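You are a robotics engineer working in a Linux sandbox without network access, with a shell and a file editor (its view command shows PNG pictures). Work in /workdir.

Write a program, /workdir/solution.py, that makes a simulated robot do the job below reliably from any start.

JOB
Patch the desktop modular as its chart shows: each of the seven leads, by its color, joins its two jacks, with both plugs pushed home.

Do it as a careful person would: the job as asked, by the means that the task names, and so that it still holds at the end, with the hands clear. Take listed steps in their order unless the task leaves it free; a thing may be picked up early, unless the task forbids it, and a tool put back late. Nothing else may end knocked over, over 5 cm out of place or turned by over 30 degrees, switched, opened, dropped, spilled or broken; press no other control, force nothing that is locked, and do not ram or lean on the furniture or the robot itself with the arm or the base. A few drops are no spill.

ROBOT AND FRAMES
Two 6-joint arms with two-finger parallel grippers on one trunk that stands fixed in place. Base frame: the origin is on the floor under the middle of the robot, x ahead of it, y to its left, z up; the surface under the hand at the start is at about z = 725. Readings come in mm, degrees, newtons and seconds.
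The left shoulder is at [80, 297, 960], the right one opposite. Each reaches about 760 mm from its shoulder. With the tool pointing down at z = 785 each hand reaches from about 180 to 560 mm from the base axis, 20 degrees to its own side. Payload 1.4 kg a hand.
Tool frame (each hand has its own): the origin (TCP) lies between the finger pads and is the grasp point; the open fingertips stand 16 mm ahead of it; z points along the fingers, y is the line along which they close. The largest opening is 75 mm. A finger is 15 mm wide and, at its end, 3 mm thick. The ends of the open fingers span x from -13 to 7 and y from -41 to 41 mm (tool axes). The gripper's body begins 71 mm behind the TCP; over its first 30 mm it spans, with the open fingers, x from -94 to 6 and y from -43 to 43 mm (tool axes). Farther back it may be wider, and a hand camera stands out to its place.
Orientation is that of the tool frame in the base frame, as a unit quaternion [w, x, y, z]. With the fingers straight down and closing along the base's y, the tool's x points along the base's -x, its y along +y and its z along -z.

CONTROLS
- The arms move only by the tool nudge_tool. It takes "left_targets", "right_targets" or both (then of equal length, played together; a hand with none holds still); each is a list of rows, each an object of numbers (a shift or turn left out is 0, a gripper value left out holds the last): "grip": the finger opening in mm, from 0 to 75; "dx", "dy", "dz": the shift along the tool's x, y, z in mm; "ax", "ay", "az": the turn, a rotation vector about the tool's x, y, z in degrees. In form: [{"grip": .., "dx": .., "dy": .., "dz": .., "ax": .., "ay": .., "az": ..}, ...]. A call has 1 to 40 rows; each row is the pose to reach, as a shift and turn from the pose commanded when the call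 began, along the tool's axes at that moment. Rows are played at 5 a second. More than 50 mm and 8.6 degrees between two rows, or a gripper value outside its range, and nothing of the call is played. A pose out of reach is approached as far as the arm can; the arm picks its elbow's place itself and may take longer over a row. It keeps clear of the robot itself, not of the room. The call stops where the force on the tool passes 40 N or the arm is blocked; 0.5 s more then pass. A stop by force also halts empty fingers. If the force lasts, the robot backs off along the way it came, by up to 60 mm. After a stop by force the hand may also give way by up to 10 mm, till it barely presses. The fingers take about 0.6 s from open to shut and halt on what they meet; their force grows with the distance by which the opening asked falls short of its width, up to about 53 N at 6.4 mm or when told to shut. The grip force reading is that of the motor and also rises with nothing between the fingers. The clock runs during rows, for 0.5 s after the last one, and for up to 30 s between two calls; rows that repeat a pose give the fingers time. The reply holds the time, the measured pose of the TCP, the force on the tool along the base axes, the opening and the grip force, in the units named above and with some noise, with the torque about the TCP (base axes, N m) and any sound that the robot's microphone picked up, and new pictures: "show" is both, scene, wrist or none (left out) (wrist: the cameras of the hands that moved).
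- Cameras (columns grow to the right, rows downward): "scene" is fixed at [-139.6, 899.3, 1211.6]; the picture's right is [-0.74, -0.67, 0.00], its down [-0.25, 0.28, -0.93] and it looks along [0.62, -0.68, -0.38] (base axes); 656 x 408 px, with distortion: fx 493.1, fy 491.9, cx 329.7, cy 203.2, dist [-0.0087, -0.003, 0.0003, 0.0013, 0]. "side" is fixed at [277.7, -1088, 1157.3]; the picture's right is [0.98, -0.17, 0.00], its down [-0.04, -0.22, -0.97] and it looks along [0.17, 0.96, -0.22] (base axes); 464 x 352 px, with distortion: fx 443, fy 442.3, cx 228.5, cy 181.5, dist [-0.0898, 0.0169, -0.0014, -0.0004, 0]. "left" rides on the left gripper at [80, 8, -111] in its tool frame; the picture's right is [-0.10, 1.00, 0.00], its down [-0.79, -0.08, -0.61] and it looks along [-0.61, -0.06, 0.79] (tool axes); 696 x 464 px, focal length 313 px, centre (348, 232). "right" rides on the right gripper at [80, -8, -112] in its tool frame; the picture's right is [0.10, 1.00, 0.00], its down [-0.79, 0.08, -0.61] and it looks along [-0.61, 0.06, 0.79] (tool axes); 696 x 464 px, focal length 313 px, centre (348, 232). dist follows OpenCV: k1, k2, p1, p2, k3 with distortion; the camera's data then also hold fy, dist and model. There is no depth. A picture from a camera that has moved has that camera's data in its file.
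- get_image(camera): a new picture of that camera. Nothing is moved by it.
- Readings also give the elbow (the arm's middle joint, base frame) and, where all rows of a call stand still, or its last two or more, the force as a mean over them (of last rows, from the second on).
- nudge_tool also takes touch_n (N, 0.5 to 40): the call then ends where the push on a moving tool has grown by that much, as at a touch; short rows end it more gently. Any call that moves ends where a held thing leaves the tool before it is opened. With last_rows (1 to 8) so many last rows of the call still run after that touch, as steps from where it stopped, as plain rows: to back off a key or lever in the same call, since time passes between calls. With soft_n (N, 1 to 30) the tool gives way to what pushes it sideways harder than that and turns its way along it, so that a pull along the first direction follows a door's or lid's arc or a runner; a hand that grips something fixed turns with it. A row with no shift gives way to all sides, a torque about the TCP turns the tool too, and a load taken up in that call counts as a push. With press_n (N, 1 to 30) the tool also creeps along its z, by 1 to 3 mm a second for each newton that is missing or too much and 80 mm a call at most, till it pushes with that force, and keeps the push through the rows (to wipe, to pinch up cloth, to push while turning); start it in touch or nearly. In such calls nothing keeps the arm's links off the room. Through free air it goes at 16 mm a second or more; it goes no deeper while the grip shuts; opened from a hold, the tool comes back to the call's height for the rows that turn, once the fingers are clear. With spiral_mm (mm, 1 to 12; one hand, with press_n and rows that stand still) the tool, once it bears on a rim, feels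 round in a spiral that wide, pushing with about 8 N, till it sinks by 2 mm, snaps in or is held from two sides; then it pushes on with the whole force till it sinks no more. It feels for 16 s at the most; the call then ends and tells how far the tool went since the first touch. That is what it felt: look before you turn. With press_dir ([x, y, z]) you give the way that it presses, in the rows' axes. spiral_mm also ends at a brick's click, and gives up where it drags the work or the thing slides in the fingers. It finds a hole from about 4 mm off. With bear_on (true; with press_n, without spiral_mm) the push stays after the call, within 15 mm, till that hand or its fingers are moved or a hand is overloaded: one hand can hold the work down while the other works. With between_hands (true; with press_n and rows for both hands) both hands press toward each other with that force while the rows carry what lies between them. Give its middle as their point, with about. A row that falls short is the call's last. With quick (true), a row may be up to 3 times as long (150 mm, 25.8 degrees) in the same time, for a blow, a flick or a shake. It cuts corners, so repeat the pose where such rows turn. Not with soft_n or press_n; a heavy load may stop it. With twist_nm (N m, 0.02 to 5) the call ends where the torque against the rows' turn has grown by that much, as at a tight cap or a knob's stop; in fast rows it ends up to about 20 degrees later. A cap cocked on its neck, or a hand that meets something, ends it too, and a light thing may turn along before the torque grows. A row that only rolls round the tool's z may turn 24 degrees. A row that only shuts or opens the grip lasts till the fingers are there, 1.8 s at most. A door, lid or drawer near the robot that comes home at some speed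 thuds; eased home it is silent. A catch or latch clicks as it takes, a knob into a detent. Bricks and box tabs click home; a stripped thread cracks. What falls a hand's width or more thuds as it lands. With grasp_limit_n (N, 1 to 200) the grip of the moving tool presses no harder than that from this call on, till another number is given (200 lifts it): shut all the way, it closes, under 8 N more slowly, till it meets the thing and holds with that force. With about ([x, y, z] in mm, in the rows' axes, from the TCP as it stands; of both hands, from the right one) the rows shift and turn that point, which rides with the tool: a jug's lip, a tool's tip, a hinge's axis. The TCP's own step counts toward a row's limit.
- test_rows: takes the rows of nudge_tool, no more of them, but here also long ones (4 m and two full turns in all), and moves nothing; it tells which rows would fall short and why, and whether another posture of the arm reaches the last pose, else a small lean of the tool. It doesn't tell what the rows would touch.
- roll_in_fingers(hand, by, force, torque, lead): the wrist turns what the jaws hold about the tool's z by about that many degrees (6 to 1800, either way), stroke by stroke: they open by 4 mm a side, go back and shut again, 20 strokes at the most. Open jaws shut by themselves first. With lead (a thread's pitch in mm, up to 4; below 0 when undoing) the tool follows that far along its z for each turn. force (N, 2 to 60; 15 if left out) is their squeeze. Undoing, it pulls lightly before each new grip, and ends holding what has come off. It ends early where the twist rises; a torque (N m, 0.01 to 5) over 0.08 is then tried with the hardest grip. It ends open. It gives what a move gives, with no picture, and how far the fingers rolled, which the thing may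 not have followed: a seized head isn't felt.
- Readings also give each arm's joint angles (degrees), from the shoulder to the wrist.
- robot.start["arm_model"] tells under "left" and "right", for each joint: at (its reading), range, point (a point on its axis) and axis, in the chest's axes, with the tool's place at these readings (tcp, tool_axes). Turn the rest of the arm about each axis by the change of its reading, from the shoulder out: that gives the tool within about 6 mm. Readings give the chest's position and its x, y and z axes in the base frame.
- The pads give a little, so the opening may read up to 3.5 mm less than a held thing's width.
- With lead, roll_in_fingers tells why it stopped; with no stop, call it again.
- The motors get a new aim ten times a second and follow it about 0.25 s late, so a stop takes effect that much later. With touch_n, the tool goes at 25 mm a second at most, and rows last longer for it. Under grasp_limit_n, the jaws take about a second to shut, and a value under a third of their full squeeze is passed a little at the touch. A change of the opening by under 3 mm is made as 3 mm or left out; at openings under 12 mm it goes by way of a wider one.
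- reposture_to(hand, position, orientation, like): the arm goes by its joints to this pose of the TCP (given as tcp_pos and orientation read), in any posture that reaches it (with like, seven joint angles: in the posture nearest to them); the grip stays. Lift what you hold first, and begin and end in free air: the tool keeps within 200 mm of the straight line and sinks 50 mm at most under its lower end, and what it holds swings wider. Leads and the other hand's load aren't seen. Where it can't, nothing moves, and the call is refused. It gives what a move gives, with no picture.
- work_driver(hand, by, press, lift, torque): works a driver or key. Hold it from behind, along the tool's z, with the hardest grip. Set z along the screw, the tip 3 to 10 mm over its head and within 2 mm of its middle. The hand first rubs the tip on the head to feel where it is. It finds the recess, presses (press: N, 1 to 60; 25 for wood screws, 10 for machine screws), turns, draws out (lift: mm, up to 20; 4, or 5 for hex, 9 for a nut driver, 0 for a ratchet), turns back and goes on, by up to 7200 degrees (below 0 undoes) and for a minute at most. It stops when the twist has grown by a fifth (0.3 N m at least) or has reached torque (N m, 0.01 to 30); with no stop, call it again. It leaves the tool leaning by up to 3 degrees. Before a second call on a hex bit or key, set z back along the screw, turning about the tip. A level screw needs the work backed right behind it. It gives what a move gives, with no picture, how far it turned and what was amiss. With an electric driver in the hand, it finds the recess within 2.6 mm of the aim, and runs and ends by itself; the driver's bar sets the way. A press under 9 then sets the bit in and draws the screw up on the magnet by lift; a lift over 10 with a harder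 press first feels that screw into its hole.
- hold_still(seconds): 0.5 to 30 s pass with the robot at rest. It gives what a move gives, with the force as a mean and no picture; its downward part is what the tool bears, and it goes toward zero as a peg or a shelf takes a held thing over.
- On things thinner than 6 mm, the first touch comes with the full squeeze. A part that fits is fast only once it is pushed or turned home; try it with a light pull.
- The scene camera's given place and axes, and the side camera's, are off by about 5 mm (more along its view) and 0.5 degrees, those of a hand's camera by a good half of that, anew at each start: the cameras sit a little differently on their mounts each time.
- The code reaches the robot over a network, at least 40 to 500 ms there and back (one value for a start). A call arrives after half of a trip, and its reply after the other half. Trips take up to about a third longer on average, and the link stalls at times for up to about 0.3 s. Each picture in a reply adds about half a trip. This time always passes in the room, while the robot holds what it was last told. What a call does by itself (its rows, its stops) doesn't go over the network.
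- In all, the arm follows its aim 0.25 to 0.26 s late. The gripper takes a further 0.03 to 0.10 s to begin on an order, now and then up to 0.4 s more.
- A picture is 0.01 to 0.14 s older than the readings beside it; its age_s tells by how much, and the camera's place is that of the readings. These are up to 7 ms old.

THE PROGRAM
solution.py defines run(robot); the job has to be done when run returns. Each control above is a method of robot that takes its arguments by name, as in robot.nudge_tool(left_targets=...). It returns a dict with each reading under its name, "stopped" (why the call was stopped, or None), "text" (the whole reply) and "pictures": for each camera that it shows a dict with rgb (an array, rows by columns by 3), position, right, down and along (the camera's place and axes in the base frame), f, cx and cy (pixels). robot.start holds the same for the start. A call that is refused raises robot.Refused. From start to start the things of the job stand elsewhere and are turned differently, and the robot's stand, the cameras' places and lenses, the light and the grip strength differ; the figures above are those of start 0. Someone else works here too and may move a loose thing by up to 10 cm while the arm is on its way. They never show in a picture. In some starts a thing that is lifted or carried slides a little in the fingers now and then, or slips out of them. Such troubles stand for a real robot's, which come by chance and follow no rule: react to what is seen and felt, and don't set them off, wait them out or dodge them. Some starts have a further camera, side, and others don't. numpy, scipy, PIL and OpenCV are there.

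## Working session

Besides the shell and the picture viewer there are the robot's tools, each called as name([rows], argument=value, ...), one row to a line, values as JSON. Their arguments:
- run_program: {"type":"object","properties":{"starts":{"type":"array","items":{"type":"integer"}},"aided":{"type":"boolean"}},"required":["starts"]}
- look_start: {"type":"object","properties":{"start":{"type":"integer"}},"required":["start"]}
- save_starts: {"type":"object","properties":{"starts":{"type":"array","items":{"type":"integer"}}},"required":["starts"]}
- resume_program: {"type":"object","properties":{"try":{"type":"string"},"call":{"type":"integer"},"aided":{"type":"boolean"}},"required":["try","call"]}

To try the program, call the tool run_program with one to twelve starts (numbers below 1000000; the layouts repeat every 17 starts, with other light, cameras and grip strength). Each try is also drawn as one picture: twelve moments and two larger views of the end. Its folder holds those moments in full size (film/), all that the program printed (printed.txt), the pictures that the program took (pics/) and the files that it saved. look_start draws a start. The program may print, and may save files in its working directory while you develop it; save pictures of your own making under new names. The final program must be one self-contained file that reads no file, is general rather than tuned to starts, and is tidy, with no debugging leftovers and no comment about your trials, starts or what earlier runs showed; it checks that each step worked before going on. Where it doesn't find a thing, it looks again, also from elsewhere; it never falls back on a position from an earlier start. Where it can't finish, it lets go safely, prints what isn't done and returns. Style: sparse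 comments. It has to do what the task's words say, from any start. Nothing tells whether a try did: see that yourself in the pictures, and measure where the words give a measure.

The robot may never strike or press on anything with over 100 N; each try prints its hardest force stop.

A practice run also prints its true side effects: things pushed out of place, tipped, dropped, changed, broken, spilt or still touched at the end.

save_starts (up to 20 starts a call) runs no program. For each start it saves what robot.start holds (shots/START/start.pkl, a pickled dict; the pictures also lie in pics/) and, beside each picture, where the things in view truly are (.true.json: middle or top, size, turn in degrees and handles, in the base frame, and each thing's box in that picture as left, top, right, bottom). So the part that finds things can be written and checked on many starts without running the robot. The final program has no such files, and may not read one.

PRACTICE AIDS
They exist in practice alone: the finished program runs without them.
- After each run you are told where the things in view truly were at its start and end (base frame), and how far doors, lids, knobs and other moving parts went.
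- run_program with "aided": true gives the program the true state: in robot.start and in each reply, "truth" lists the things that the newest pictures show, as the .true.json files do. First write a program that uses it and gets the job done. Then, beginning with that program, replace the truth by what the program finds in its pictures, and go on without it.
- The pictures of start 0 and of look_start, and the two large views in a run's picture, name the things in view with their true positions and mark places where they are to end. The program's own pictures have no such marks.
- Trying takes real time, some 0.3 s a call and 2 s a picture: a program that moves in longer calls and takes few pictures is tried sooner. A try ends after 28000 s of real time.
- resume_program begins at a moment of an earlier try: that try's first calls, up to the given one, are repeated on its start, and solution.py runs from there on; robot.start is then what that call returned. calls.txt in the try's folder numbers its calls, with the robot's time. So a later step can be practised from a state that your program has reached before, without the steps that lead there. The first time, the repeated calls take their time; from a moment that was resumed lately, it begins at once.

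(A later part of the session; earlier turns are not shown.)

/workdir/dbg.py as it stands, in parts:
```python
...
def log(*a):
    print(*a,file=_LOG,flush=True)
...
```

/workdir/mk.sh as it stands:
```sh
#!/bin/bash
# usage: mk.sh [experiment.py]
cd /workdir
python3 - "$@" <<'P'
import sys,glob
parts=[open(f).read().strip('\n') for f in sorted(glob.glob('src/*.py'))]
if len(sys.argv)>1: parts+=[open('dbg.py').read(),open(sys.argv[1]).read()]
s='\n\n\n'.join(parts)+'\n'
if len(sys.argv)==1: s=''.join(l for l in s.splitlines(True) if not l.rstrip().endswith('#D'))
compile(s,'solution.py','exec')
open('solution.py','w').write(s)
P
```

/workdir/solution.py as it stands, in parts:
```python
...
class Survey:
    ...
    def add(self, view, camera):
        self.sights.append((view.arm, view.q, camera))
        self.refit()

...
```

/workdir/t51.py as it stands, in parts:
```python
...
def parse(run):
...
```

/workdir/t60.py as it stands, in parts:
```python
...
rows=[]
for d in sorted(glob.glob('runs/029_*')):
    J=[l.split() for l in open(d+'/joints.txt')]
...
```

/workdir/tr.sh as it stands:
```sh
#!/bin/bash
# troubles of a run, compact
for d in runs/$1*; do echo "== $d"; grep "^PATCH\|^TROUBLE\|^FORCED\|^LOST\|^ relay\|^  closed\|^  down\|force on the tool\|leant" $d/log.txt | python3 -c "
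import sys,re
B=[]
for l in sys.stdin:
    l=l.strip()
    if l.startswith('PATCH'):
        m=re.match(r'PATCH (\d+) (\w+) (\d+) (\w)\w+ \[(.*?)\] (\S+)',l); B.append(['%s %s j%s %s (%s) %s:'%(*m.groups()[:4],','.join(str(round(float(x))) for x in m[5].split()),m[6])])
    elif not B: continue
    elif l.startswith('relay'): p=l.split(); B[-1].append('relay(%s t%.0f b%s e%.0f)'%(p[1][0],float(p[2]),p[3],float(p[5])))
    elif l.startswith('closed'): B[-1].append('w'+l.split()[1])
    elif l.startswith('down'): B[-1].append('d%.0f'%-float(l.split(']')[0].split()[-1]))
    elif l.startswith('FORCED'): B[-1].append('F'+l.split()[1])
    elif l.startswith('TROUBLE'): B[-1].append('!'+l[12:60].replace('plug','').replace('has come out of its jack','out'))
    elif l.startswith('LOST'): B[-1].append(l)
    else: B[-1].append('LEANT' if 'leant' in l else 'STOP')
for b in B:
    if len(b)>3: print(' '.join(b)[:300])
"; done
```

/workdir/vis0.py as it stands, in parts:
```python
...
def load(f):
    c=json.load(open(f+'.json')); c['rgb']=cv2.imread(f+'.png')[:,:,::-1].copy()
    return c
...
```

run_program(starts=[260,262,264,266,274,251,252,254,255,256])

```text
start 260: the program ran to its end; ended at 1486 s after 866 calls; force stops 0; side effects: none; picture: runs/030_start260/film.png
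truly, at the start (base frame, mm): red synth lead middle [265.0, 531.0, 740.0]; red synth plug middle [389.0, 552.0, 744.0], turned -88.0 degrees; red synth plug middle [390.0, 515.0, 744.0], turned -88.0 degrees; orange synth lead middle [271.0, 309.0, 740.0]; orange synth plug middle [395.0, 330.0, 744.0], turned -88.0 degrees; orange synth plug middle [396.0, 294.0, 744.0], turned -88.0 degrees; yellow synth lead middle [275.0, -246.0, 740.0]; yellow synth plug middle [399.0, -229.0, 744.0], turned -91.0 degrees; yellow synth plug middle [399.0, -266.0, 744.0], turned -91.0 degrees; green synth lead middle [269.0, 383.0, 740.0]; green synth plug middle [393.0, 404.0, 744.0], turned -88.0 degrees; green synth plug middle [394.0, 368.0, 744.0], turned -88.0 degrees; blue synth lead middle [267.0, 456.0, 740.0]; blue synth plug middle [391.0, 479.0, 744.0], turned -88.0 degrees; blue synth plug middle [392.0, 441.0, 744.0], turned -88.0 degrees; purple synth lead middle [277.0, -98.0, 740.0]
truly, at the end (base frame, mm): red synth lead middle [379.0, 232.0, 755.0]; red synth plug middle [488.0, 178.0, 759.0], turned -87.0 degrees; red synth plug middle [481.0, 291.0, 801.0], turned -86.0 degrees; orange synth lead middle [402.0, 150.0, 747.0]; orange synth plug middle [496.0, 34.0, 759.0], turned -87.0 degrees; orange synth plug middle [482.0, 273.0, 759.0], turned -86.0 degrees; yellow synth lead middle [382.0, 155.0, 770.0]; yellow synth plug middle [493.0, 82.0, 759.0], turned -87.0 degrees; yellow synth plug middle [484.0, 244.0, 801.0], turned -87.0 degrees; green synth lead middle [376.0, 163.0, 756.0]; green synth plug middle [491.0, 130.0, 759.0], turned -87.0 degrees; green synth plug middle [487.0, 196.0, 801.0], turned -87.0 degrees; blue synth lead middle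 [399.0, 69.0, 752.0]; blue synth plug middle [499.0, -14.0, 759.0], turned -87.0 degrees; blue synth plug middle [490.0, 148.0, 801.0], turned -86.0 degrees; purple synth lead middle [380.0, -6.0, 756.0]
14 14 {'yellow': 0}

start 262: the program ran to its end; ended at 1582 s after 857 calls; force stops 0; side effects: none; picture: runs/030_start262/film.png
truly, at the start (base frame, mm): red synth lead middle [274.0, 465.0, 740.0]; red synth plug middle [398.0, 481.0, 744.0], turned -91.0 degrees; red synth plug middle [397.0, 444.0, 744.0], turned -91.0 degrees; orange synth lead middle [270.0, 243.0, 740.0]; orange synth plug middle [394.0, 259.0, 744.0], turned -91.0 degrees; orange synth plug middle [394.0, 223.0, 744.0], turned -91.0 degrees; yellow synth lead middle [288.0, -294.0, 740.0]; yellow synth plug middle [412.0, -276.0, 744.0], turned -90.0 degrees; yellow synth plug middle [412.0, -313.0, 744.0], turned -90.0 degrees; green synth lead middle [271.0, 317.0, 740.0]; green synth plug middle [396.0, 333.0, 744.0], turned -91.0 degrees; green synth plug middle [395.0, 296.0, 744.0], turned -91.0 degrees; blue synth lead middle [273.0, 391.0, 740.0]; blue synth plug middle [397.0, 408.0, 744.0], turned -91.0 degrees; blue synth plug middle [396.0, 370.0, 744.0], turned -91.0 degrees; purple synth lead middle [288.0, -146.0, 740.0]
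truly, at the end (base frame, mm): red synth lead middle [378.0, 218.0, 761.0]; red synth plug middle [484.0, 157.0, 759.0], turned -90.0 degrees; red synth plug middle [485.0, 271.0, 801.0], turned -90.0 degrees; orange synth lead middle [379.0, 134.0, 741.0]; orange synth plug middle [483.0, 253.0, 759.0], turned -90.0 degrees; orange synth plug middle [484.0, 13.0, 759.0], turned -91.0 degrees; yellow synth lead middle [376.0, 137.0, 773.0]; yellow synth plug middle [484.0, 61.0, 759.0], turned -90.0 degrees; yellow synth plug middle [483.0, 223.0, 801.0], turned -90.0 degrees; green synth lead middle [364.0, 150.0, 755.0]; green synth plug middle [484.0, 175.0, 801.0], turned -90.0 degrees; green synth plug middle [484.0, 109.0, 759.0], turned -90.0 degrees; blue synth lead middle [389.0, 53.0, 753.0]; blue synth plug middle [484.0, -35.0, 759.0], turned -91.0 degrees; blue synth plug middle [484.0, 127.0, 801.0], turned -90.0 degrees; purple synth lead middle [365.0, -19.0, 756.0]
14 14 {'yellow': 0}

start 264: the program ran to its end; ended at 1403 s after 867 calls; force stops 1, the hardest at 40 N; side effects: none; picture: runs/030_start264/film.png
truly, at the start (base frame, mm): red synth lead middle [285.0, 529.0, 740.0]; red synth plug middle [408.0, 550.0, 744.0], turned -89.0 degrees; red synth plug middle [409.0, 513.0, 744.0], turned -89.0 degrees; orange synth lead middle [288.0, 307.0, 740.0]; orange synth plug middle [412.0, 328.0, 744.0], turned -89.0 degrees; orange synth plug middle [413.0, 291.0, 744.0], turned -89.0 degrees; yellow synth lead middle [279.0, -253.0, 740.0]; yellow synth plug middle [403.0, -232.0, 744.0], turned -89.0 degrees; yellow synth plug middle [404.0, -269.0, 744.0], turned -89.0 degrees; green synth lead middle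 [287.0, 381.0, 740.0]; green synth plug middle [411.0, 402.0, 744.0], turned -89.0 degrees; green synth plug middle [411.0, 365.0, 744.0], turned -89.0 degrees; blue synth lead middle [286.0, 455.0, 740.0]; blue synth plug middle [409.0, 476.0, 744.0], turned -89.0 degrees; blue synth plug middle [410.0, 439.0, 744.0], turned -89.0 degrees; purple synth lead middle [276.0, -105.0, 740.0]
truly, at the end (base frame, mm): red synth lead middle [393.0, 257.0, 758.0]; red synth plug middle [496.0, 193.0, 759.0], turned -93.0 degrees; red synth plug middle [501.0, 306.0, 801.0], turned -92.0 degrees; orange synth lead middle [410.0, 173.0, 746.0]; orange synth plug middle [489.0, 49.0, 759.0], turned -93.0 degrees; orange synth plug middle [500.0, 288.0, 759.0], turned -92.0 degrees; yellow synth lead middle [390.0, 181.0, 769.0]; yellow synth plug middle [491.0, 97.0, 759.0], turned -93.0 degrees; yellow synth plug middle [499.0, 258.0, 801.0], turned -93.0 degrees; green synth lead middle [376.0, 187.0, 755.0]; green synth plug middle [497.0, 210.0, 801.0], turned -93.0 degrees; green synth plug middle [493.0, 145.0, 759.0], turned -93.0 degrees; blue synth lead middle [396.0, 95.0, 752.0]; blue synth plug middle [487.0, 1.0, 759.0], turned -93.0 degrees; blue synth plug middle [494.0, 162.0, 801.0], turned -92.0 degrees; purple synth lead middle [369.0, 22.0, 756.0]
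14 14 {'yellow': 0}

start 266: the program ran to its end; ended at 1425 s after 872 calls; force stops 0; side effects: none; picture: runs/030_start266/film.png
truly, at the start (base frame, mm): red synth lead middle [282.0, 520.0, 740.0]; red synth plug middle [406.0, 538.0, 744.0], turned -90.0 degrees; red synth plug middle [406.0, 501.0, 744.0], turned -90.0 degrees; orange synth lead middle [281.0, 298.0, 740.0]; orange synth plug middle [405.0, 315.0, 744.0], turned -90.0 degrees; orange synth plug middle [405.0, 279.0, 744.0], turned -90.0 degrees; yellow synth lead middle [274.0, -243.0, 740.0]; yellow synth plug middle [398.0, -226.0, 744.0], turned -91.0 degrees; yellow synth plug middle [398.0, -263.0, 744.0], turned -91.0 degrees; green synth lead middle [281.0, 372.0, 740.0]; green synth plug middle [405.0, 389.0, 744.0], turned -90.0 degrees; green synth plug middle [405.0, 353.0, 744.0], turned -90.0 degrees; blue synth lead middle [282.0, 446.0, 740.0]; blue synth plug middle [406.0, 464.0, 744.0], turned -90.0 degrees; blue synth plug middle [406.0, 427.0, 744.0], turned -90.0 degrees; purple synth lead middle [276.0, -95.0, 740.0]
truly, at the end (base frame, mm): red synth lead middle [394.0, 273.0, 761.0]; red synth plug middle [504.0, 223.0, 759.0], turned -86.0 degrees; red synth plug middle [496.0, 336.0, 801.0], turned -86.0 degrees; orange synth lead middle [401.0, 192.0, 741.0]; orange synth plug middle [498.0, 318.0, 759.0], turned -86.0 degrees; orange synth plug middle [514.0, 79.0, 759.0], turned -86.0 degrees; yellow synth lead middle [399.0, 198.0, 771.0]; yellow synth plug middle [511.0, 127.0, 759.0], turned -86.0 degrees; yellow synth plug middle [500.0, 289.0, 801.0], turned -86.0 degrees; green synth lead middle [386.0, 206.0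, 755.0]; green synth plug middle [503.0, 241.0, 801.0], turned -86.0 degrees; green synth plug middle [507.0, 175.0, 759.0], turned -86.0 degrees; blue synth lead middle [417.0, 113.0, 753.0]; blue synth plug middle [518.0, 31.0, 759.0], turned -86.0 degrees; blue synth plug middle [507.0, 193.0, 801.0], turned -86.0 degrees; purple synth lead middle [399.0, 39.0, 756.0]
14 14 {'yellow': 0}

start 274: the program ran to its end; ended at 1629 s after 863 calls; force stops 0; side effects: none; picture: runs/030_start274/film.png
truly, at the start (base frame, mm): red synth lead middle [328.0, 579.0, 740.0]; red synth plug middle [453.0, 591.0, 744.0], turned -93.0 degrees; red synth plug middle [451.0, 554.0, 744.0], turned -93.0 degrees; orange synth lead middle [317.0, 357.0, 740.0]; orange synth plug middle [442.0, 370.0, 744.0], turned -93.0 degrees; orange synth plug middle [440.0, 333.0, 744.0], turned -93.0 degrees; yellow synth lead middle [325.0, -189.0, 740.0]; yellow synth plug middle [448.0, -164.0, 744.0], turned -87.0 degrees; yellow synth plug middle [449.0, -201.0, 744.0], turned -87.0 degrees; green synth lead middle [320.0, 431.0, 740.0]; green synth plug middle [445.0, 443.0, 744.0], turned -93.0 degrees; green synth plug middle [443.0, 407.0, 744.0], turned -93.0 degrees; blue synth lead middle [324.0, 505.0, 740.0]; blue synth plug middle [449.0, 518.0, 744.0], turned -93.0 degrees; blue synth plug middle [447.0, 481.0, 744.0], turned -93.0 degrees; purple synth lead middle [318.0, -41.0, 740.0]
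truly, at the end (base frame, mm): red synth lead middle [423.0, 270.0, 755.0]; red synth plug middle [535.0, 220.0, 759.0], turned -84.0 degrees; red synth plug middle [522.0, 333.0, 801.0], turned -83.0 degrees; orange synth lead middle [451.0, 187.0, 747.0]; orange synth plug middle [551.0, 77.0, 759.0], turned -84.0 degrees; orange synth plug middle [524.0, 315.0, 759.0], turned -83.0 degrees; yellow synth lead middle [431.0, 192.0, 770.0]; yellow synth plug middle [545.0, 125.0, 759.0], turned -84.0 degrees; yellow synth plug middle [528.0, 286.0, 801.0], turned -84.0 degrees; green synth lead middle [418.0, 211.0, 754.0]; green synth plug middle [533.0, 238.0, 801.0], turned -84.0 degrees; green synth plug middle [540.0, 173.0, 759.0], turned -84.0 degrees; blue synth lead middle [452.0, 108.0, 752.0]; blue synth plug middle [556.0, 29.0, 759.0], turned -84.0 degrees; blue synth plug middle [538.0, 190.0, 801.0], turned -83.0 degrees; purple synth lead middle [436.0, 35.0, 758.0]
14 14 {}

start 251: the program ran to its end; ended at 1360 s after 869 calls; force stops 0; side effects: none; picture: runs/030_start251/film.png
truly, at the start (base frame, mm): red synth lead middle [288.0, 571.0, 740.0]; red synth plug middle [412.0, 589.0, 744.0], turned -90.0 degrees; red synth plug middle [412.0, 552.0, 744.0], turned -90.0 degrees; orange synth lead middle [288.0, 349.0, 740.0]; orange synth plug middle [412.0, 367.0, 744.0], turned -90.0 degrees; orange synth plug middle [412.0, 330.0, 744.0], turned -90.0 degrees; yellow synth lead middle [280.0, -192.0, 740.0]; yellow synth plug middle [404.0, -170.0, 744.0], turned -88.0 degrees; yellow synth plug middle [405.0, -206.0, 744.0], turned -88.0 degrees; green synth lead middle [288.0, 423.0, 740.0]; green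 synth plug middle [412.0, 441.0, 744.0], turned -90.0 degrees; green synth plug middle [412.0, 404.0, 744.0], turned -90.0 degrees; blue synth lead middle [288.0, 497.0, 740.0]; blue synth plug middle [412.0, 515.0, 744.0], turned -90.0 degrees; blue synth plug middle [412.0, 478.0, 744.0], turned -90.0 degrees; purple synth lead middle [275.0, -44.0, 740.0]
truly, at the end (base frame, mm): red synth lead middle [369.0, 287.0, 756.0]; red synth plug middle [480.0, 236.0, 759.0], turned -84.0 degrees; red synth plug middle [468.0, 349.0, 801.0], turned -84.0 degrees; orange synth lead middle [377.0, 202.0, 741.0]; orange synth plug middle [470.0, 331.0, 759.0], turned -84.0 degrees; orange synth plug middle [494.0, 93.0, 759.0], turned -84.0 degrees; yellow synth lead middle [378.0, 210.0, 770.0]; yellow synth plug middle [490.0, 140.0, 759.0], turned -84.0 degrees; yellow synth plug middle [473.0, 301.0, 801.0], turned -84.0 degrees; green synth lead middle [361.0, 217.0, 754.0]; green synth plug middle [478.0, 254.0, 801.0], turned -84.0 degrees; green synth plug middle [484.0, 188.0, 759.0], turned -84.0 degrees; blue synth lead middle [396.0, 124.0, 753.0]; blue synth plug middle [499.0, 45.0, 759.0], turned -85.0 degrees; blue synth plug middle [483.0, 206.0, 801.0], turned -84.0 degrees; purple synth lead middle [380.0, 48.0, 755.0]
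14 14 {}

start 252: the program ran to its end; ended at 1292 s after 834 calls; force stops 0; side effects: none; picture: runs/030_start252/film.png
truly, at the start (base frame, mm): red synth lead middle [285.0, 570.0, 740.0]; red synth plug middle [410.0, 581.0, 744.0], turned -94.0 degrees; red synth plug middle [407.0, 544.0, 744.0], turned -94.0 degrees; orange synth lead middle [271.0, 348.0, 740.0]; orange synth plug middle [396.0, 359.0, 744.0], turned -94.0 degrees; orange synth plug middle [393.0, 322.0, 744.0], turned -94.0 degrees; yellow synth lead middle [283.0, -183.0, 740.0]; yellow synth plug middle [407.0, -167.0, 744.0], turned -91.0 degrees; yellow synth plug middle [406.0, -204.0, 744.0], turned -91.0 degrees; green synth lead middle [275.0, 422.0, 740.0]; green synth plug middle [400.0, 433.0, 744.0], turned -94.0 degrees; green synth plug middle [398.0, 396.0, 744.0], turned -94.0 degrees; blue synth lead middle [280.0, 496.0, 740.0]; blue synth plug middle [405.0, 507.0, 744.0], turned -94.0 degrees; blue synth plug middle [403.0, 470.0, 744.0], turned -94.0 degrees; purple synth lead middle [286.0, -35.0, 740.0]
truly, at the end (base frame, mm): red synth lead middle [381.0, 288.0, 757.0]; red synth plug middle [486.0, 225.0, 759.0], turned -90.0 degrees; red synth plug middle [486.0, 339.0, 801.0], turned -90.0 degrees; orange synth lead middle [401.0, 202.0, 745.0]; orange synth plug middle [486.0, 81.0, 759.0], turned -91.0 degrees; orange synth plug middle [486.0, 321.0, 759.0], turned -90.0 degrees; yellow synth lead middle [381.0, 209.0, 767.0]; yellow synth plug middle [486.0, 129.0, 759.0], turned -90.0 degrees; yellow synth plug middle [486.0, 291.0, 801.0], turned -90.0 degrees; green synth lead middle [367.0, 214.0, 755.0]; green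 synth plug middle [486.0, 243.0, 801.0], turned -90.0 degrees; green synth plug middle [486.0, 177.0, 759.0], turned -90.0 degrees; blue synth lead middle [392.0, 123.0, 752.0]; blue synth plug middle [485.0, 33.0, 759.0], turned -91.0 degrees; blue synth plug middle [486.0, 195.0, 801.0], turned -90.0 degrees; purple synth lead middle [367.0, 49.0, 756.0]
14 14 {}

start 254: the program ran to its end; ended at 1358 s after 875 calls; force stops 0; side effects: none; picture: runs/030_start254/film.png
truly, at the start (base frame, mm): red synth lead middle [281.0, 467.0, 740.0]; red synth plug middle [404.0, 488.0, 744.0], turned -89.0 degrees; red synth plug middle [405.0, 451.0, 744.0], turned -89.0 degrees; orange synth lead middle [285.0, 245.0, 740.0]; orange synth plug middle [408.0, 266.0, 744.0], turned -89.0 degrees; orange synth plug middle [409.0, 229.0, 744.0], turned -89.0 degrees; yellow synth lead middle [268.0, -294.0, 740.0]; yellow synth plug middle [392.0, -273.0, 744.0], turned -89.0 degrees; yellow synth plug middle [393.0, -310.0, 744.0], turned -89.0 degrees; green synth lead middle [283.0, 319.0, 740.0]; green synth plug middle [407.0, 340.0, 744.0], turned -89.0 degrees; green synth plug middle [408.0, 303.0, 744.0], turned -89.0 degrees; blue synth lead middle [282.0, 393.0, 740.0]; blue synth plug middle [406.0, 414.0, 744.0], turned -89.0 degrees; blue synth plug middle [406.0, 377.0, 744.0], turned -89.0 degrees; purple synth lead middle [266.0, -146.0, 740.0]
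truly, at the end (base frame, mm): red synth lead middle [408.0, 215.0, 761.0]; red synth plug middle [509.0, 143.0, 759.0], turned -95.0 degrees; red synth plug middle [518.0, 256.0, 801.0], turned -95.0 degrees; orange synth lead middle [402.0, 128.0, 741.0]; orange synth plug middle [517.0, 238.0, 759.0], turned -95.0 degrees; orange synth plug middle [497.0, -1.0, 759.0], turned -95.0 degrees; yellow synth lead middle [399.0, 133.0, 773.0]; yellow synth plug middle [501.0, 47.0, 759.0], turned -95.0 degrees; yellow synth plug middle [514.0, 209.0, 801.0], turned -95.0 degrees; green synth lead middle [389.0, 145.0, 755.0]; green synth plug middle [510.0, 161.0, 801.0], turned -95.0 degrees; green synth plug middle [504.0, 95.0, 759.0], turned -95.0 degrees; blue synth lead middle [405.0, 48.0, 753.0]; blue synth plug middle [492.0, -48.0, 759.0], turned -95.0 degrees; blue synth plug middle [506.0, 113.0, 801.0], turned -95.0 degrees; purple synth lead middle [376.0, -23.0, 756.0]
14 14 {'yellow': 0}

start 255: the program ran to its end; ended at 1521 s after 890 calls; force stops 0; side effects: none; picture: runs/030_start255/film.png
truly, at the start (base frame, mm): red synth lead middle [333.0, 568.0, 740.0]; red synth plug middle [457.0, 582.0, 744.0], turned -92.0 degrees; red synth plug middle [456.0, 545.0, 744.0], turned -92.0 degrees; orange synth lead middle [326.0, 346.0, 740.0]; orange synth plug middle [450.0, 360.0, 744.0], turned -92.0 degrees; orange synth plug middle [449.0, 324.0, 744.0], turned -92.0 degrees; yellow synth lead middle [338.0, -194.0, 740.0]; yellow synth plug middle [462.0, -176.0, 744.0], turned -90.0 degrees; yellow synth plug middle [462.0, -213.0, 744.0], turned -90.0 degrees; green synth lead middle [328.0, 420.0, 740.0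]; green synth plug middle [452.0, 434.0, 744.0], turned -92.0 degrees; green synth plug middle [451.0, 397.0, 744.0], turned -92.0 degrees; blue synth lead middle [330.0, 493.0, 740.0]; blue synth plug middle [455.0, 508.0, 744.0], turned -92.0 degrees; blue synth plug middle [453.0, 471.0, 744.0], turned -92.0 degrees; purple synth lead middle [338.0, -46.0, 740.0]
truly, at the end (base frame, mm): red synth lead middle [435.0, 326.0, 761.0]; red synth plug middle [547.0, 277.0, 759.0], turned -85.0 degrees; red synth plug middle [537.0, 391.0, 801.0], turned -84.0 degrees; orange synth lead middle [445.0, 243.0, 742.0]; orange synth plug middle [538.0, 373.0, 759.0], turned -84.0 degrees; orange synth plug middle [561.0, 134.0, 759.0], turned -85.0 degrees; yellow synth lead middle [443.0, 250.0, 771.0]; yellow synth plug middle [556.0, 182.0, 759.0], turned -85.0 degrees; yellow synth plug middle [540.0, 343.0, 801.0], turned -84.0 degrees; green synth lead middle [429.0, 258.0, 755.0]; green synth plug middle [546.0, 295.0, 801.0], turned -85.0 degrees; green synth plug middle [551.0, 229.0, 759.0], turned -85.0 degrees; blue synth lead middle [461.0, 166.0, 754.0]; blue synth plug middle [564.0, 86.0, 759.0], turned -85.0 degrees; blue synth plug middle [550.0, 247.0, 801.0], turned -84.0 degrees; purple synth lead middle [446.0, 90.0, 756.0]
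14 14 {'yellow': 0}

start 256: the program ran to its end; ended at 1656 s after 842 calls; force stops 0; side effects: none; picture: runs/030_start256/film.png
truly, at the start (base frame, mm): red synth lead middle [269.0, 583.0, 740.0]; red synth plug middle [393.0, 602.0, 744.0], turned -90.0 degrees; red synth plug middle [393.0, 565.0, 744.0], turned -90.0 degrees; orange synth lead middle [268.0, 361.0, 740.0]; orange synth plug middle [392.0, 380.0, 744.0], turned -90.0 degrees; orange synth plug middle [392.0, 343.0, 744.0], turned -90.0 degrees; yellow synth lead middle [288.0, -194.0, 740.0]; yellow synth plug middle [412.0, -176.0, 744.0], turned -90.0 degrees; yellow synth plug middle [412.0, -212.0, 744.0], turned -90.0 degrees; green synth lead middle [268.0, 435.0, 740.0]; green synth plug middle [392.0, 454.0, 744.0], turned -90.0 degrees; green synth plug middle [392.0, 417.0, 744.0], turned -90.0 degrees; blue synth lead middle [269.0, 509.0, 740.0]; blue synth plug middle [393.0, 528.0, 744.0], turned -90.0 degrees; blue synth plug middle [393.0, 491.0, 744.0], turned -90.0 degrees; purple synth lead middle [288.0, -46.0, 740.0]
truly, at the end (base frame, mm): red synth lead middle [417.0, 359.0, 761.0]; red synth plug middle [513.0, 280.0, 759.0], turned -99.0 degrees; red synth plug middle [530.0, 393.0, 801.0], turned -98.0 degrees; orange synth lead middle [405.0, 272.0, 742.0]; orange synth plug middle [527.0, 375.0, 759.0], turned -98.0 degrees; orange synth plug middle [492.0, 138.0, 759.0], turned -99.0 degrees; yellow synth lead middle [405.0, 278.0, 771.0]; yellow synth plug middle [498.0, 185.0, 759.0], turned -98.0 degrees; yellow synth plug middle [522.0, 345.0, 801.0], turned -98.0 degrees; green synth lead middle [392.0, 285.0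, 755.0]; green synth plug middle [516.0, 298.0, 801.0], turned -98.0 degrees; green synth plug middle [506.0, 233.0, 759.0], turned -98.0 degrees; blue synth lead middle [403.0, 192.0, 753.0]; blue synth plug middle [484.0, 91.0, 759.0], turned -99.0 degrees; blue synth plug middle [509.0, 250.0, 801.0], turned -98.0 degrees; purple synth lead middle [370.0, 123.0, 756.0]
14 14 {}
```

```bash
cd /workdir; cp -r src src_030; ./tr.sh 030; sed -i "s/'runs\/029_\*'/'runs\/030_*'/" t60.py; python3 t60.py; for d in runs/030*; do grep "^PATCH.*yellow 13\|^ place" $d/log.txt | cut -c1-110; done; grep -B14 -A8 "force on the tool" runs/030_start264/log.txt | cut -c1-200; grep -h "^REVIEW" runs/030*/log.txt | python3 -c "
import sys,numpy as np
for l in sys.stdin:
    d=eval(l[7:]); print(len(d),max(np.median(v) for v in d.values()),end=' | ')"
```

```text
== runs/030_start251
== runs/030_start252
== runs/030_start254
1114 yellow j13 r (-87,-340,-33) 2: relay(r t35 b22 e21) d-2 w12.3
== runs/030_start255
1254 yellow j13 l (-130,-359,-34) 1: relay(r t35 b22 e45) d-2 w12.6
== runs/030_start256
== runs/030_start260
1228 yellow j13 r (-117,-317,-32) 0: relay(r t35 b22 e25) d-5 w12.5
== runs/030_start262
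1316 yellow j13 r (-74,-350,-38) 2: relay(r t35 b22 e28) d-2 w12.5
== runs/030_start264
1156 yellow j13 r (-78,-343,-34) 1: relay(r t35 b22 e26) d-3 w12.5
1303 yellow j1 l (-98,-321,-34) -76: d-2 w12.5 STOP
== runs/030_start266
1183 yellow j13 l (-142,-358,-34) 0: relay(r t35 b22 e25) d-3 w12.5
== runs/030_start274
l 80 90 4 first ok 1.00 tries 1.00 lost 0 creep 1.96 touch 0.86
l 90 100 10 first ok 1.00 tries 1.00 lost 0 creep 1.65 touch 0.62
l 100 150 101 first ok 0.98 tries 1.02 lost 0 creep 1.52 touch 1.16
r 80 90 6 first ok 1.00 tries 1.00 lost 0 creep 1.33 touch 1.41
r 90 100 6 first ok 1.00 tries 1.00 lost 0 creep 1.73 touch 1.26
r 100 150 13 first ok 1.00 tries 1.00 lost 0 creep 1.39 touch 1.57
030_start251 273 red 0 l FT False [ -8  17 132   1  89   1] [5.7 5.2]
030_start264 169 orange 14 l FT False [ 37  39 107   7 109  27] [3.2 1. ]
PATCH 1159 yellow 13 left [-117.39 -313.14  -32.94] 0 [7, 13, -57, -57] roll -12
PATCH 1098 yellow 13 left [ -82.78 -306.81  -32.98] -3 [17, 20, -57, -57] roll -12
PATCH 1114 yellow 13 right [ -87.28 -340.08  -32.89] 2 [-57, -59, -4, -4] roll -12
 place [ 371.79 -180.    732.  ] -25 [-107.26 -252.61  -48.  ] 0.7460818042748254
PATCH 1159 yellow 13 left [ -99.42 -251.    -33.77] -17 [20, 19, -4, -4] roll -12
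PATCH 1254 yellow 13 left [-130.38 -359.26  -33.73] 1 [-57, -59, -57, -57] roll -12
 place [ 429.95 -120.    731.06] 0 [-160.36 -304.81  -48.  ] 0.3825372019843462
PATCH 1300 yellow 13 left [-160.67 -303.87  -34.04] 0 [20, 20, -57, -57] roll -12
PATCH 1414 yellow 13 left [ -39.3  -380.53  -36.44] -1 [9, 15, -57, -57] roll -12
PATCH 1228 yellow 13 right [-116.61 -317.    -31.74] 0 [-57, -59, -4, -4] roll -12
 place [ 363.53 -140.    732.24] 0 [-136.27 -222.83  -48.  ] 0.44745218157282535
PATCH 1279 yellow 13 left [-132.69 -220.82  -31.29] 4 [15, 10, -4, -4] roll -12
PATCH 1316 yellow 13 right [ -73.76 -350.11  -37.75] 2 [-57, -59, -3, -3] roll -12
 place [ 393.93 -180.    731.29] -25 [-102.01 -262.25  -48.  ] 0.7209920795216784
PATCH 1374 yellow 13 left [-102.12 -262.29  -37.03] -20 [20, 20, -3, -3] roll -12
PATCH 1156 yellow 13 right [ -77.88 -342.81  -33.77] 1 [-57, -59, -41, -41] roll -12
 place [ 381.56 -120.    731.15] 0 [-111.4  -227.89  -48.  ] 0.5650941306228126
PATCH 1203 yellow 13 left [-108.03 -223.14  -34.94] 8 [20, 20, -41, -41] roll -12
PATCH 1183 yellow 13 left [-142.33 -357.5   -34.49] 0 [-57, -59, -57, -57] roll -12
 place [ 379.34 -140.    730.67] 0 [-160.69 -270.24  -48.  ] 0.4525904277295025
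PATCH 1228 yellow 13 left [-153.92 -269.1   -37.  ] 4 [20, 20, -57, -57] roll -12
PATCH 1391 yellow 13 left [-131.21 -288.01  -34.49] 3 [-2, 8, -57, -57] roll -12
  HOME False 1 8 [18.04 -1.59 -2.62] [-3.3 -0.3  2.1]
  fit [-5.4  1.2  0.6] 18.4
  held 118 12.5 pred [-3.02  0.   14.  ] [-44.04  -0.    42.59] seen [-4.14  0.   14.55] [-47.68   0.    39.14]
  local True [-0.68  0.89 -1.65]
  CAUGHT [18.04 -1.59 -2.62] [18.34 -0.2  -0.35] [-0.39  1.37]
  local True [-1.84  0.96 -1.18]
 GAP 119 yellow 1 [-12.23  -0.45  -0.28] b1.0 c1.0 p0.5 f1.0 r1.0 t0.6 False
  regrasp 12.5 [-1.49 -0.23 -1.08] [-3.8  1.   3. ]
   home 5 0 False [18.44  1.1  -0.32] [-14.5   1.4   6.9] [-0.05  0.2   0.25]
   home 8 2 True [20.09 -0.27 -0.89] [-18.    2.   10.1] [-0.93  0.85 -0.26]
   home 8 2 False [20.09 -0.4  -0.9 ] [-18.9   2.7  10.3] [-0.78  0.86 -0.3 ]
   home 8 4 True [20.99 -0.26 -1.66] [-16.5   3.2  10.2] [-1.19  1.21 -0.28]
   home 10 4 True [26.92 -0.24 -0.27] [-13.9   1.3   5.8] [-1.23  0.33 -0.18]
   home 10 4 False [27.13 -0.12 -0.28] [-18.1   2.    7.2] [-1.1   0.33  0.03]
   !! 1377.3 left [484.4 260.3 798.3] [ 1.7 -0.9  0.6] ['heard: snap', 'stopped in row 3 (left hand): the force on the tool passed its limit at 40 N (the readings are from after the stop); the command
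   home 10 6 True [29.93  0.9  -2.64] [ 1.7 -0.9  0.6] [1.06 3.35 0.31]
  HOME True 1 10 [29.84  0.89 -2.78] [ 1.7 -0.5  0. ]
  local True [-1.58  2.17 -1.31]
 GAP 120 yellow 1 [ 0.01 -0.08 -0.41] b1.0 c1.0 p0.3 f1.0 r0.9 t0.0 False
  local True [ 2.13 -0.03  3.  ]
 GAP 121 white 6 [-0.52  0.05  0.19] b1.0 c1.0 p0.5 f1.0 r0.5 t0.2 False
 GAP 121 orange 14 [-0.74  0.26 -0.01] b1.0 c1.0 p0.2 f1.0 r0.9 t0.0 False
 GAP 121 blue 15 [-0.83  0.34 -0.28] b1.0 c1.0 p0.3 f1.0 r0.9 t0.0 False
14 1.55 | 14 0.9 | 14 1.45 | 14 2.1 | 14 1.5 | 14 1.6 | 14 1.8 | 14 1.0 | 14 1.5 | 14 0.9 | 
```

```bash
cd /workdir; echo local false; grep -c "local False" runs/0{29,30}*/log.txt | grep -v ":0"; grep -h "local True" runs/0{29,30}*/log.txt | wc -l; python3 - <<'E'
import glob,re,numpy as np
M=[];F=[];L=[]
for d in sorted(glob.glob('runs/029*')+glob.glob('runs/030*')):
    first=False
    for l in open(d+'/log.txt'):
        if l.startswith(' hover'):
            v=np.array(re.findall(r'\[(.*?)\]',l)[1].split(),float); M.append(np.linalg.norm(v[:2]))
            if M[-1]>10: print(d,l[:120])
        if l.startswith('  closed'): first=True
        if l.startswith('  fit') and first:
            v=np.array(re.findall(r'\[(.*?)\]',l)[0].split(),float); F.append(v); first=False
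            if abs(v[0])>5 or abs(v[1])>3: print(d,l.strip())
        if l.startswith('  local True'): L.append(np.linalg.norm(np.array(re.findall(r'\[(.*?)\]',l)[0].split(),float)))
print(np.percentile(M,[50,99,100]),np.std(F,0),np.percentile(L,[50,99,100]))
E
sed -n 20,125p src/10_panel.py; cat src/12_colour.py src/14_chart.py
```

```text
local false
runs/029_start248/log.txt:3
runs/029_start253/log.txt:2
runs/029_start257/log.txt:1
runs/030_start251/log.txt:1
runs/030_start260/log.txt:2
1642
runs/029_start242 fit [ 0.2  3.3 -2.7] 16.6
[2.36206429 7.44826308 9.8386991 ] [1.05302451 0.58340351 0.65255913] [1.80531083 3.59248825 5.44423548]
        if axes[0] < 0.2 * axes[1] or blob.sum() < 0.95 * 4 * np.pi * np.sqrt(axes.prod()):
            continue
        weight = np.clip((0.85 - ratio[box]) / 0.5, 0, 1) * ndimage.binary_dilation(blob)
        weight[ndimage.binary_erosion(blob)] = 1
        row, column = ndimage.center_of_mass(weight)
        spots.append((column + box[1].start, row + box[0].start, 2 * np.sqrt(blob.sum() / np.pi)))
    return np.array(spots).reshape(-1, 3)


def find_jack_grid(view):
    """Camera pose in the panel's frame from the pattern of empty jacks, and the jacks that were seen."""
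    spots = dark_spots(view)
    rays = view.rays(spots[:, :2])
    ahead = rays[:, 0] > 0.3
    spots, flat = spots[ahead], rays[ahead] / rays[ahead, :1]
    best = (None, np.zeros(len(JACKS), bool))
    for a in range(len(spots)):
        for b in range(len(spots)):
            step = flat[a] - flat[b]
            spacing = np.linalg.norm(spots[a, :2] - spots[b, :2]) / spots[[a, b], 2].mean()
            if abs(step[2]) >= 0.35 * step[1] or not 2.4 < spacing < 5:
                continue
            for first in (11, 12, 13, 14):
                guess = Pose(view.pose.R, JACKS[first] - flat[a] * PITCH / step[1])
                pose, points, pixels = guess, JACKS[first:first + 2], spots[[a, b], :2]
                for reach in (60, 110, 170, 500, 500):
                    pose, _ = fit_camera(view, guess, points, pixels, (100.0, 6 * DEG))
                    gaps = np.linalg.norm(view.project(JACKS, pose)[:, None] - spots[:, :2], axis=2)
                    near = np.linalg.norm(JACKS - JACKS[first] + Y * PITCH / 2, axis=1) < reach
                    seen = near & (gaps.min(1) < (5 if reach < 500 else 2.5))
                    points, pixels = JACKS[seen], spots[gaps.argmin(1)[seen], :2]
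                    if seen.sum() < 3:
                        break
                else:
                    if seen.sum() > best[1].sum():
                        best = (fit_camera(view, guess, points, pixels, (100.0, 6 * DEG), 0.3)[0], seen)
                    if seen.sum() >= 17:
                        return best
                if seen.sum() < 3:
                    break
    return best


class PanelPrint:
    """The panel's jacks and lettering as first seen, for finding the panel again behind plugs and cords."""

    SCALE = 1.5
    HALF = np.array([17, 11])

    def __init__(self, view, pose):
        self.patches = []
        face = self.flatten(view, pose, 0)
        centres = [jack[1:] + [0, rise] for jack in JACKS for rise in (0, 16)]
        centres += [np.array([y, 48.0]) for y in np.arange(-4, 4.5, 0.5) * PITCH]
        for centre in centres:
            at = np.round((centre + FACE_HALF + 8) * self.SCALE).astype(int)
            patch = self.window(face, at, 0)
            if patch.std() > 0.05 and np.percentile(patch, 70) > 0.85:
                self.patches.append((at, patch.copy()))

    def flatten(self, view, pose, margin):
        half = FACE_HALF + 8 + margin / self.SCALE
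        ys, zs = (np.arange(2 * h * self.SCALE + 1) / self.SCALE - h for h in half)
        grid = np.stack(np.broadcast_arrays(0.0, ys[None], zs[:, None]), -1)
        face = cv2.GaussianBlur(sample(view.gray, view.project(grid, pose), cv2.BORDER_CONSTANT), (0, 0), 0.9)
        return (face + 8) / (cv2.morphologyEx(face, cv2.MORPH_CLOSE, np.ones((29, 29), np.uint8)) + 8)

    def window(self, face, at, margin):
        low, high = at - self.HALF, at + self.HALF + 1 + 2 * margin
        return face[low[1]:high[1], low[0]:high[0]]

    def scores(self, view, pose, margin):
        face = self.flatten(view, pose, margin)
        face += np.random.default_rng(0).normal(0, 0.01, face.shape).astype(np.float32)
        return [cv2.matchTemplate(self.window(face, at, margin), patch, cv2.TM_CCOEFF_NORMED)
                for at, patch in self.patches]

    def matches(self, view, pose, scores, least):
        points, found = [], []
        for (at, _), score in zip(self.patches, scores):
            row, column = np.unravel_index(score.argmax(), score.shape)
            if score[row, column] < least or not 0 < min(row, column) <= max(row, column) < len(score) - 1:
                continue
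            fine = [(a - c) / (2 * (a - 2 * b + c) - 1e-6)
                    for a, b, c in (score[row, column - 1:column + 2], score[row - 1:row + 2, column])]
            points.append(np.r_[0, at / self.SCALE - FACE_HALF - 8])
            found.append(points[-1] + np.r_[0, (np.array([column, row]) + fine - len(score) // 2) / self.SCALE])
        return np.array(points).reshape(-1, 3), view.project(np.array(found).reshape(-1, 3), pose)

    def locate(self, view, guess, search=25.0):
        """Camera pose in the panel's frame and the number of letterings that confirm it, or None."""
        margin, slack = int(search * self.SCALE), 10
        scores = self.scores(view, guess, margin)
        spread = np.ones((slack + 1, slack + 1), np.uint8)
        votes = sum(cv2.dilate(np.maximum(s - 0.65, 0) ** 2, spread) for s in scores)
        row, column = np.unravel_index(cv2.GaussianBlur(votes, (0, 0), 3).argmax(), votes.shape)
        guess = guess.shifted(-np.array([0, column - margin, row - margin]) / self.SCALE)
        pose = guess
        for margin, least, tolerance in ((slack + 4, 0.72, 1.5), (5, 0.78, 0.6), (3, 0.8, 0.3)):
            points, pixels = self.matches(view, pose, self.scores(view, pose, margin), least)
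            if len(points) < 5:
                return None
            pose, miss = fit_camera(view, guess, points, pixels, (20.0, 2 * DEG), tolerance)
        good = miss < 0.8
        lettering = good & (np.linalg.norm(points[:, None] - JACKS, axis=2).min(1) > 5)
        return (pose, lettering.sum()) if good.sum() >= 6 and lettering.sum() > 0.3 * good.sum() else None
PANEL_TINT = np.array([1.13, 1.0, 0.81])
# Hue (degrees) and its tolerance, least saturation.
COLOURS = {"red": (1, 11, 0.55), "orange": (25, 10, 0.66), "yellow": (48, 10, 0.66), "green": (128, 32, 0.33),
           "blue": (220, 20, 0.42), "purple": (285, 35, 0.33), "white": None}


def ramp(value, zero, one):
    return np.clip((value - zero) / (one - zero), 0, 1)


def hsv(rgb):
    return np.moveaxis(cv2.cvtColor(np.float32(rgb).reshape(1, -1, 3), cv2.COLOR_RGB2HSV).reshape(rgb.shape), -1, 0)


def likeness(rgb, colour, light):
    """How well each pixel passes for a lead of that colour, 0 to 1. White must be as bright as light."""
    hue, saturation, value = hsv(rgb)
    if COLOURS[colour] is None:
        return ramp(saturation, 0.30, 0.20) * ramp(value, 0.75 * light, light)
    middle, tolerance, least = COLOURS[colour]
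    # Where red is overexposed, the warm colours look yellower and paler.
    glare = ramp(rgb[..., 0], 235, 248)
    drift = glare * (7 if colour in ("orange", "yellow") else 0)
    off = np.abs((hue - middle - drift + 180) % 360 - 180) - drift
    return ramp(off, tolerance + 3, tolerance - 3) * ramp(saturation + 0.08 * glare, least - 0.07, least + 0.07) * ramp(value, 25, 50)


def tint_of(rgb, colour):
    """How much more of a lead's colour each pixel has than the panel would. White counts as bluish."""
    pure = cv2.cvtColor(np.float32([[[(COLOURS[colour] or (215,))[0], 1, 1]]]), cv2.COLOR_HSV2RGB)[0, 0]
    way = unit(pure - pure.mean())
    return rgb @ np.float32(way - PANEL_TINT @ way / PANEL_TINT.sum())


def hue_doubts(hue):
    """How far the hue is from that of each colour, in tolerances."""
    return {name: np.abs(wrap((hue - shade[0]) * DEG)) / ((shade[1] + 16) * DEG) for name, shade in COLOURS.items() if shade}


def white_balance(view, camera):
    """Gains that give the panel, seen from that camera pose, its usual tint. Red is left as it is."""
    points = np.array([[0, y, z] for y in np.arange(-200, 201, 8) for z in (-40, -8, 0, 8)])
    pixels = view.project(points, camera)
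    colours = sample(view.rgb, pixels[view.sees(pixels)])
    tint = np.median(colours[colours.sum(1) >= np.median(colours.sum(1))], axis=0)
    return PANEL_TINT / PANEL_TINT[0] * tint[0] / tint
def dark_quadrilaterals(view):
    """Corners of wide dark fields on a light ground: top left, top right, bottom right, bottom left."""
    pale = cv2.medianBlur(np.clip(view.rgb.min(axis=2), 0, 255).astype(np.uint8), 5)
    for level in np.arange(0.75, 0.3, -0.05) * np.percentile(pale, 97):
        dark = cv2.morphologyEx((pale < level).astype(np.uint8), cv2.MORPH_OPEN, np.ones((3, 3), np.uint8))
        for contour in cv2.findContours(dark, cv2.RETR_LIST, cv2.CHAIN_APPROX_NONE)[0]:
            hull = cv2.convexHull(contour)
            if not 5000 < cv2.contourArea(hull) < 60000:
                continue
            corners = cv2.approxPolyDP(hull, 0.02 * cv2.arcLength(hull, True), True)[:, 0]
            if len(corners) == 4:
                rays = view.rays(corners)
                order = np.argsort(-np.arctan2(rays[:, 1], rays[:, 0])).reshape(2, 2)
                (top_left, low_left), (top_right, low_right) = (pair[np.argsort(-rays[pair, 2])] for pair in order)
                yield corners[[top_left, top_right, low_right, low_left]].astype(np.float32)


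def chart_dots(view, corners):
    """Hue, saturation and value at each jack of the drawing, relative to the chart's white."""
    size, border = np.array([432, 120]), 12
    warp = cv2.getPerspectiveTransform(corners, np.float32([(0, 0), (1, 0), (1, 1), (0, 1)] * size + border))
    drawing = cv2.warpPerspective(view.rgb, warp, tuple((size + 2 * border).tolist()))
    drawing /= np.percentile(drawing[4 - border:], 70, axis=(0, 1)) + 1
    radius = np.hypot(*np.mgrid[-12:13, -12:13])
    ring, ground = (radius > 4) & (radius < 7.5), (radius > 9.5) & (radius < 12)
    roundness = cv2.filter2D(drawing.max(axis=2), -1, ring / ring.sum() - ground / ground.sum())
    dots = []
    for column, row in (border + size * [0.5, 0.595] - JACKS[:, 1:] * [1.01, 1.3]).astype(int):
        down, right = np.divmod(roundness[row - 5:row + 6, column - 7:column + 8].argmax(), 15)
        dots.append(drawing[row + down - 6:row + down - 3, column + right - 8:column + right - 5].mean(axis=(0, 1)))
    return hsv(np.array(dots))


def read_chart(view):
    """The two jacks of each colour in the chart's drawing of the panel, or None."""
    names = 2 * list(COLOURS) + ["free"] * (len(JACKS) - 2 * len(COLOURS))
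    for corners in dark_quadrilaterals(view):
        hue, saturation, value = chart_dots(view, corners)
        tinted = ramp(saturation, 0.25, 0.45) * ramp(value, 0.25, 0.4)
        doubt = {name: 1 - tinted + off ** 2 for name, off in hue_doubts(hue).items()}
        doubt.update(white=tinted + ramp(value, 0.9, 0.55), free=tinted + ramp(value, 0.55, 0.9))
        doubt = np.array([doubt[name] for name in names])
        slots, jacks = linear_sum_assignment(doubt)
        if doubt[slots, jacks].max() < 0.8:
            return {name: sorted(int(jack) for slot, jack in zip(slots, jacks) if names[slot] == name) for name in COLOURS}
    return None
```

```bash
cd /workdir; ls shots/16 shots/16/pics 2>/dev/null | head -20; python3 - <<'E'
import json,glob
names=set()
for f in glob.glob('shots/*/**/*.true.json',recursive=True):
    d=json.load(open(f))
    for t in (d if isinstance(d,list) else d.get('things',d.get('truth',[]))): names.add(t['name'])
print(names)
E
./mk.sh; grep -n "log(\|#D\| Q(\|\.reply\|view\.n\b" solution.py; python3 - <<'E'
import ast,re,collections
s=open('/workdir/solution.py').read(); t=ast.parse(s)
words=collections.Counter(re.findall(r'[A-Za-z_]\w*',s))
for n in ast.walk(t):
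    if isinstance(n,(ast.FunctionDef,ast.ClassDef)) and words[n.name]<2: print('unused def',n.name)
    if isinstance(n,ast.Name) and isinstance(n.ctx,ast.Store) and words[n.id]<2: print('unused name',n.id,n.lineno)
    if isinstance(n,ast.Attribute) and isinstance(n.ctx,ast.Store) and words[n.attr]<2: print('unused attr',n.attr,n.lineno)
    if isinstance(n,ast.alias) and words[n.asname or n.name]<2: print('unused import',n.name)
for f in ast.walk(t):
    if isinstance(f,ast.FunctionDef):
        st={x.id for x in ast.walk(f) if isinstance(x,ast.Name) and isinstance(x.ctx,ast.Store)}|{a.arg for a in f.args.args}
        ld={x.id for x in ast.walk(f) if isinstance(x,ast.Name) and isinstance(x.ctx,ast.Load)}
        if st-ld-{'_','self'}: print(f.name,st-ld-{'_','self'})
L=s.split('\n'); print(len(L),max(map(len,L)),sum(len(l)>125 for l in L))
E
```

```text
shots/16:
pics
start.pkl

shots/16/pics:
000_left.json
000_left.png
000_left.true.json
000_right.json
000_right.png
000_right.true.json
000_scene.json
000_scene.png
000_scene.true.json
000_side.json
000_side.png
000_side.true.json
{'red synth lead', 'yellow synth lead', 'yellow synth plug', 'red synth plug', 'orange synth lead', 'green synth lead', 'orange synth plug', 'green synth plug', 'purple synth lead', 'blue synth lead', 'blue synth plug'}
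536:    shading, tinting = relative_slopes(np.log(view.smooth + 15), 0.04), relative_slopes(tint_of(view.smooth, colour), 1.5)
unused def __matmul__
unused def __call__
unused name cost 1422
free_place {'cost'}
1574 141 17
```

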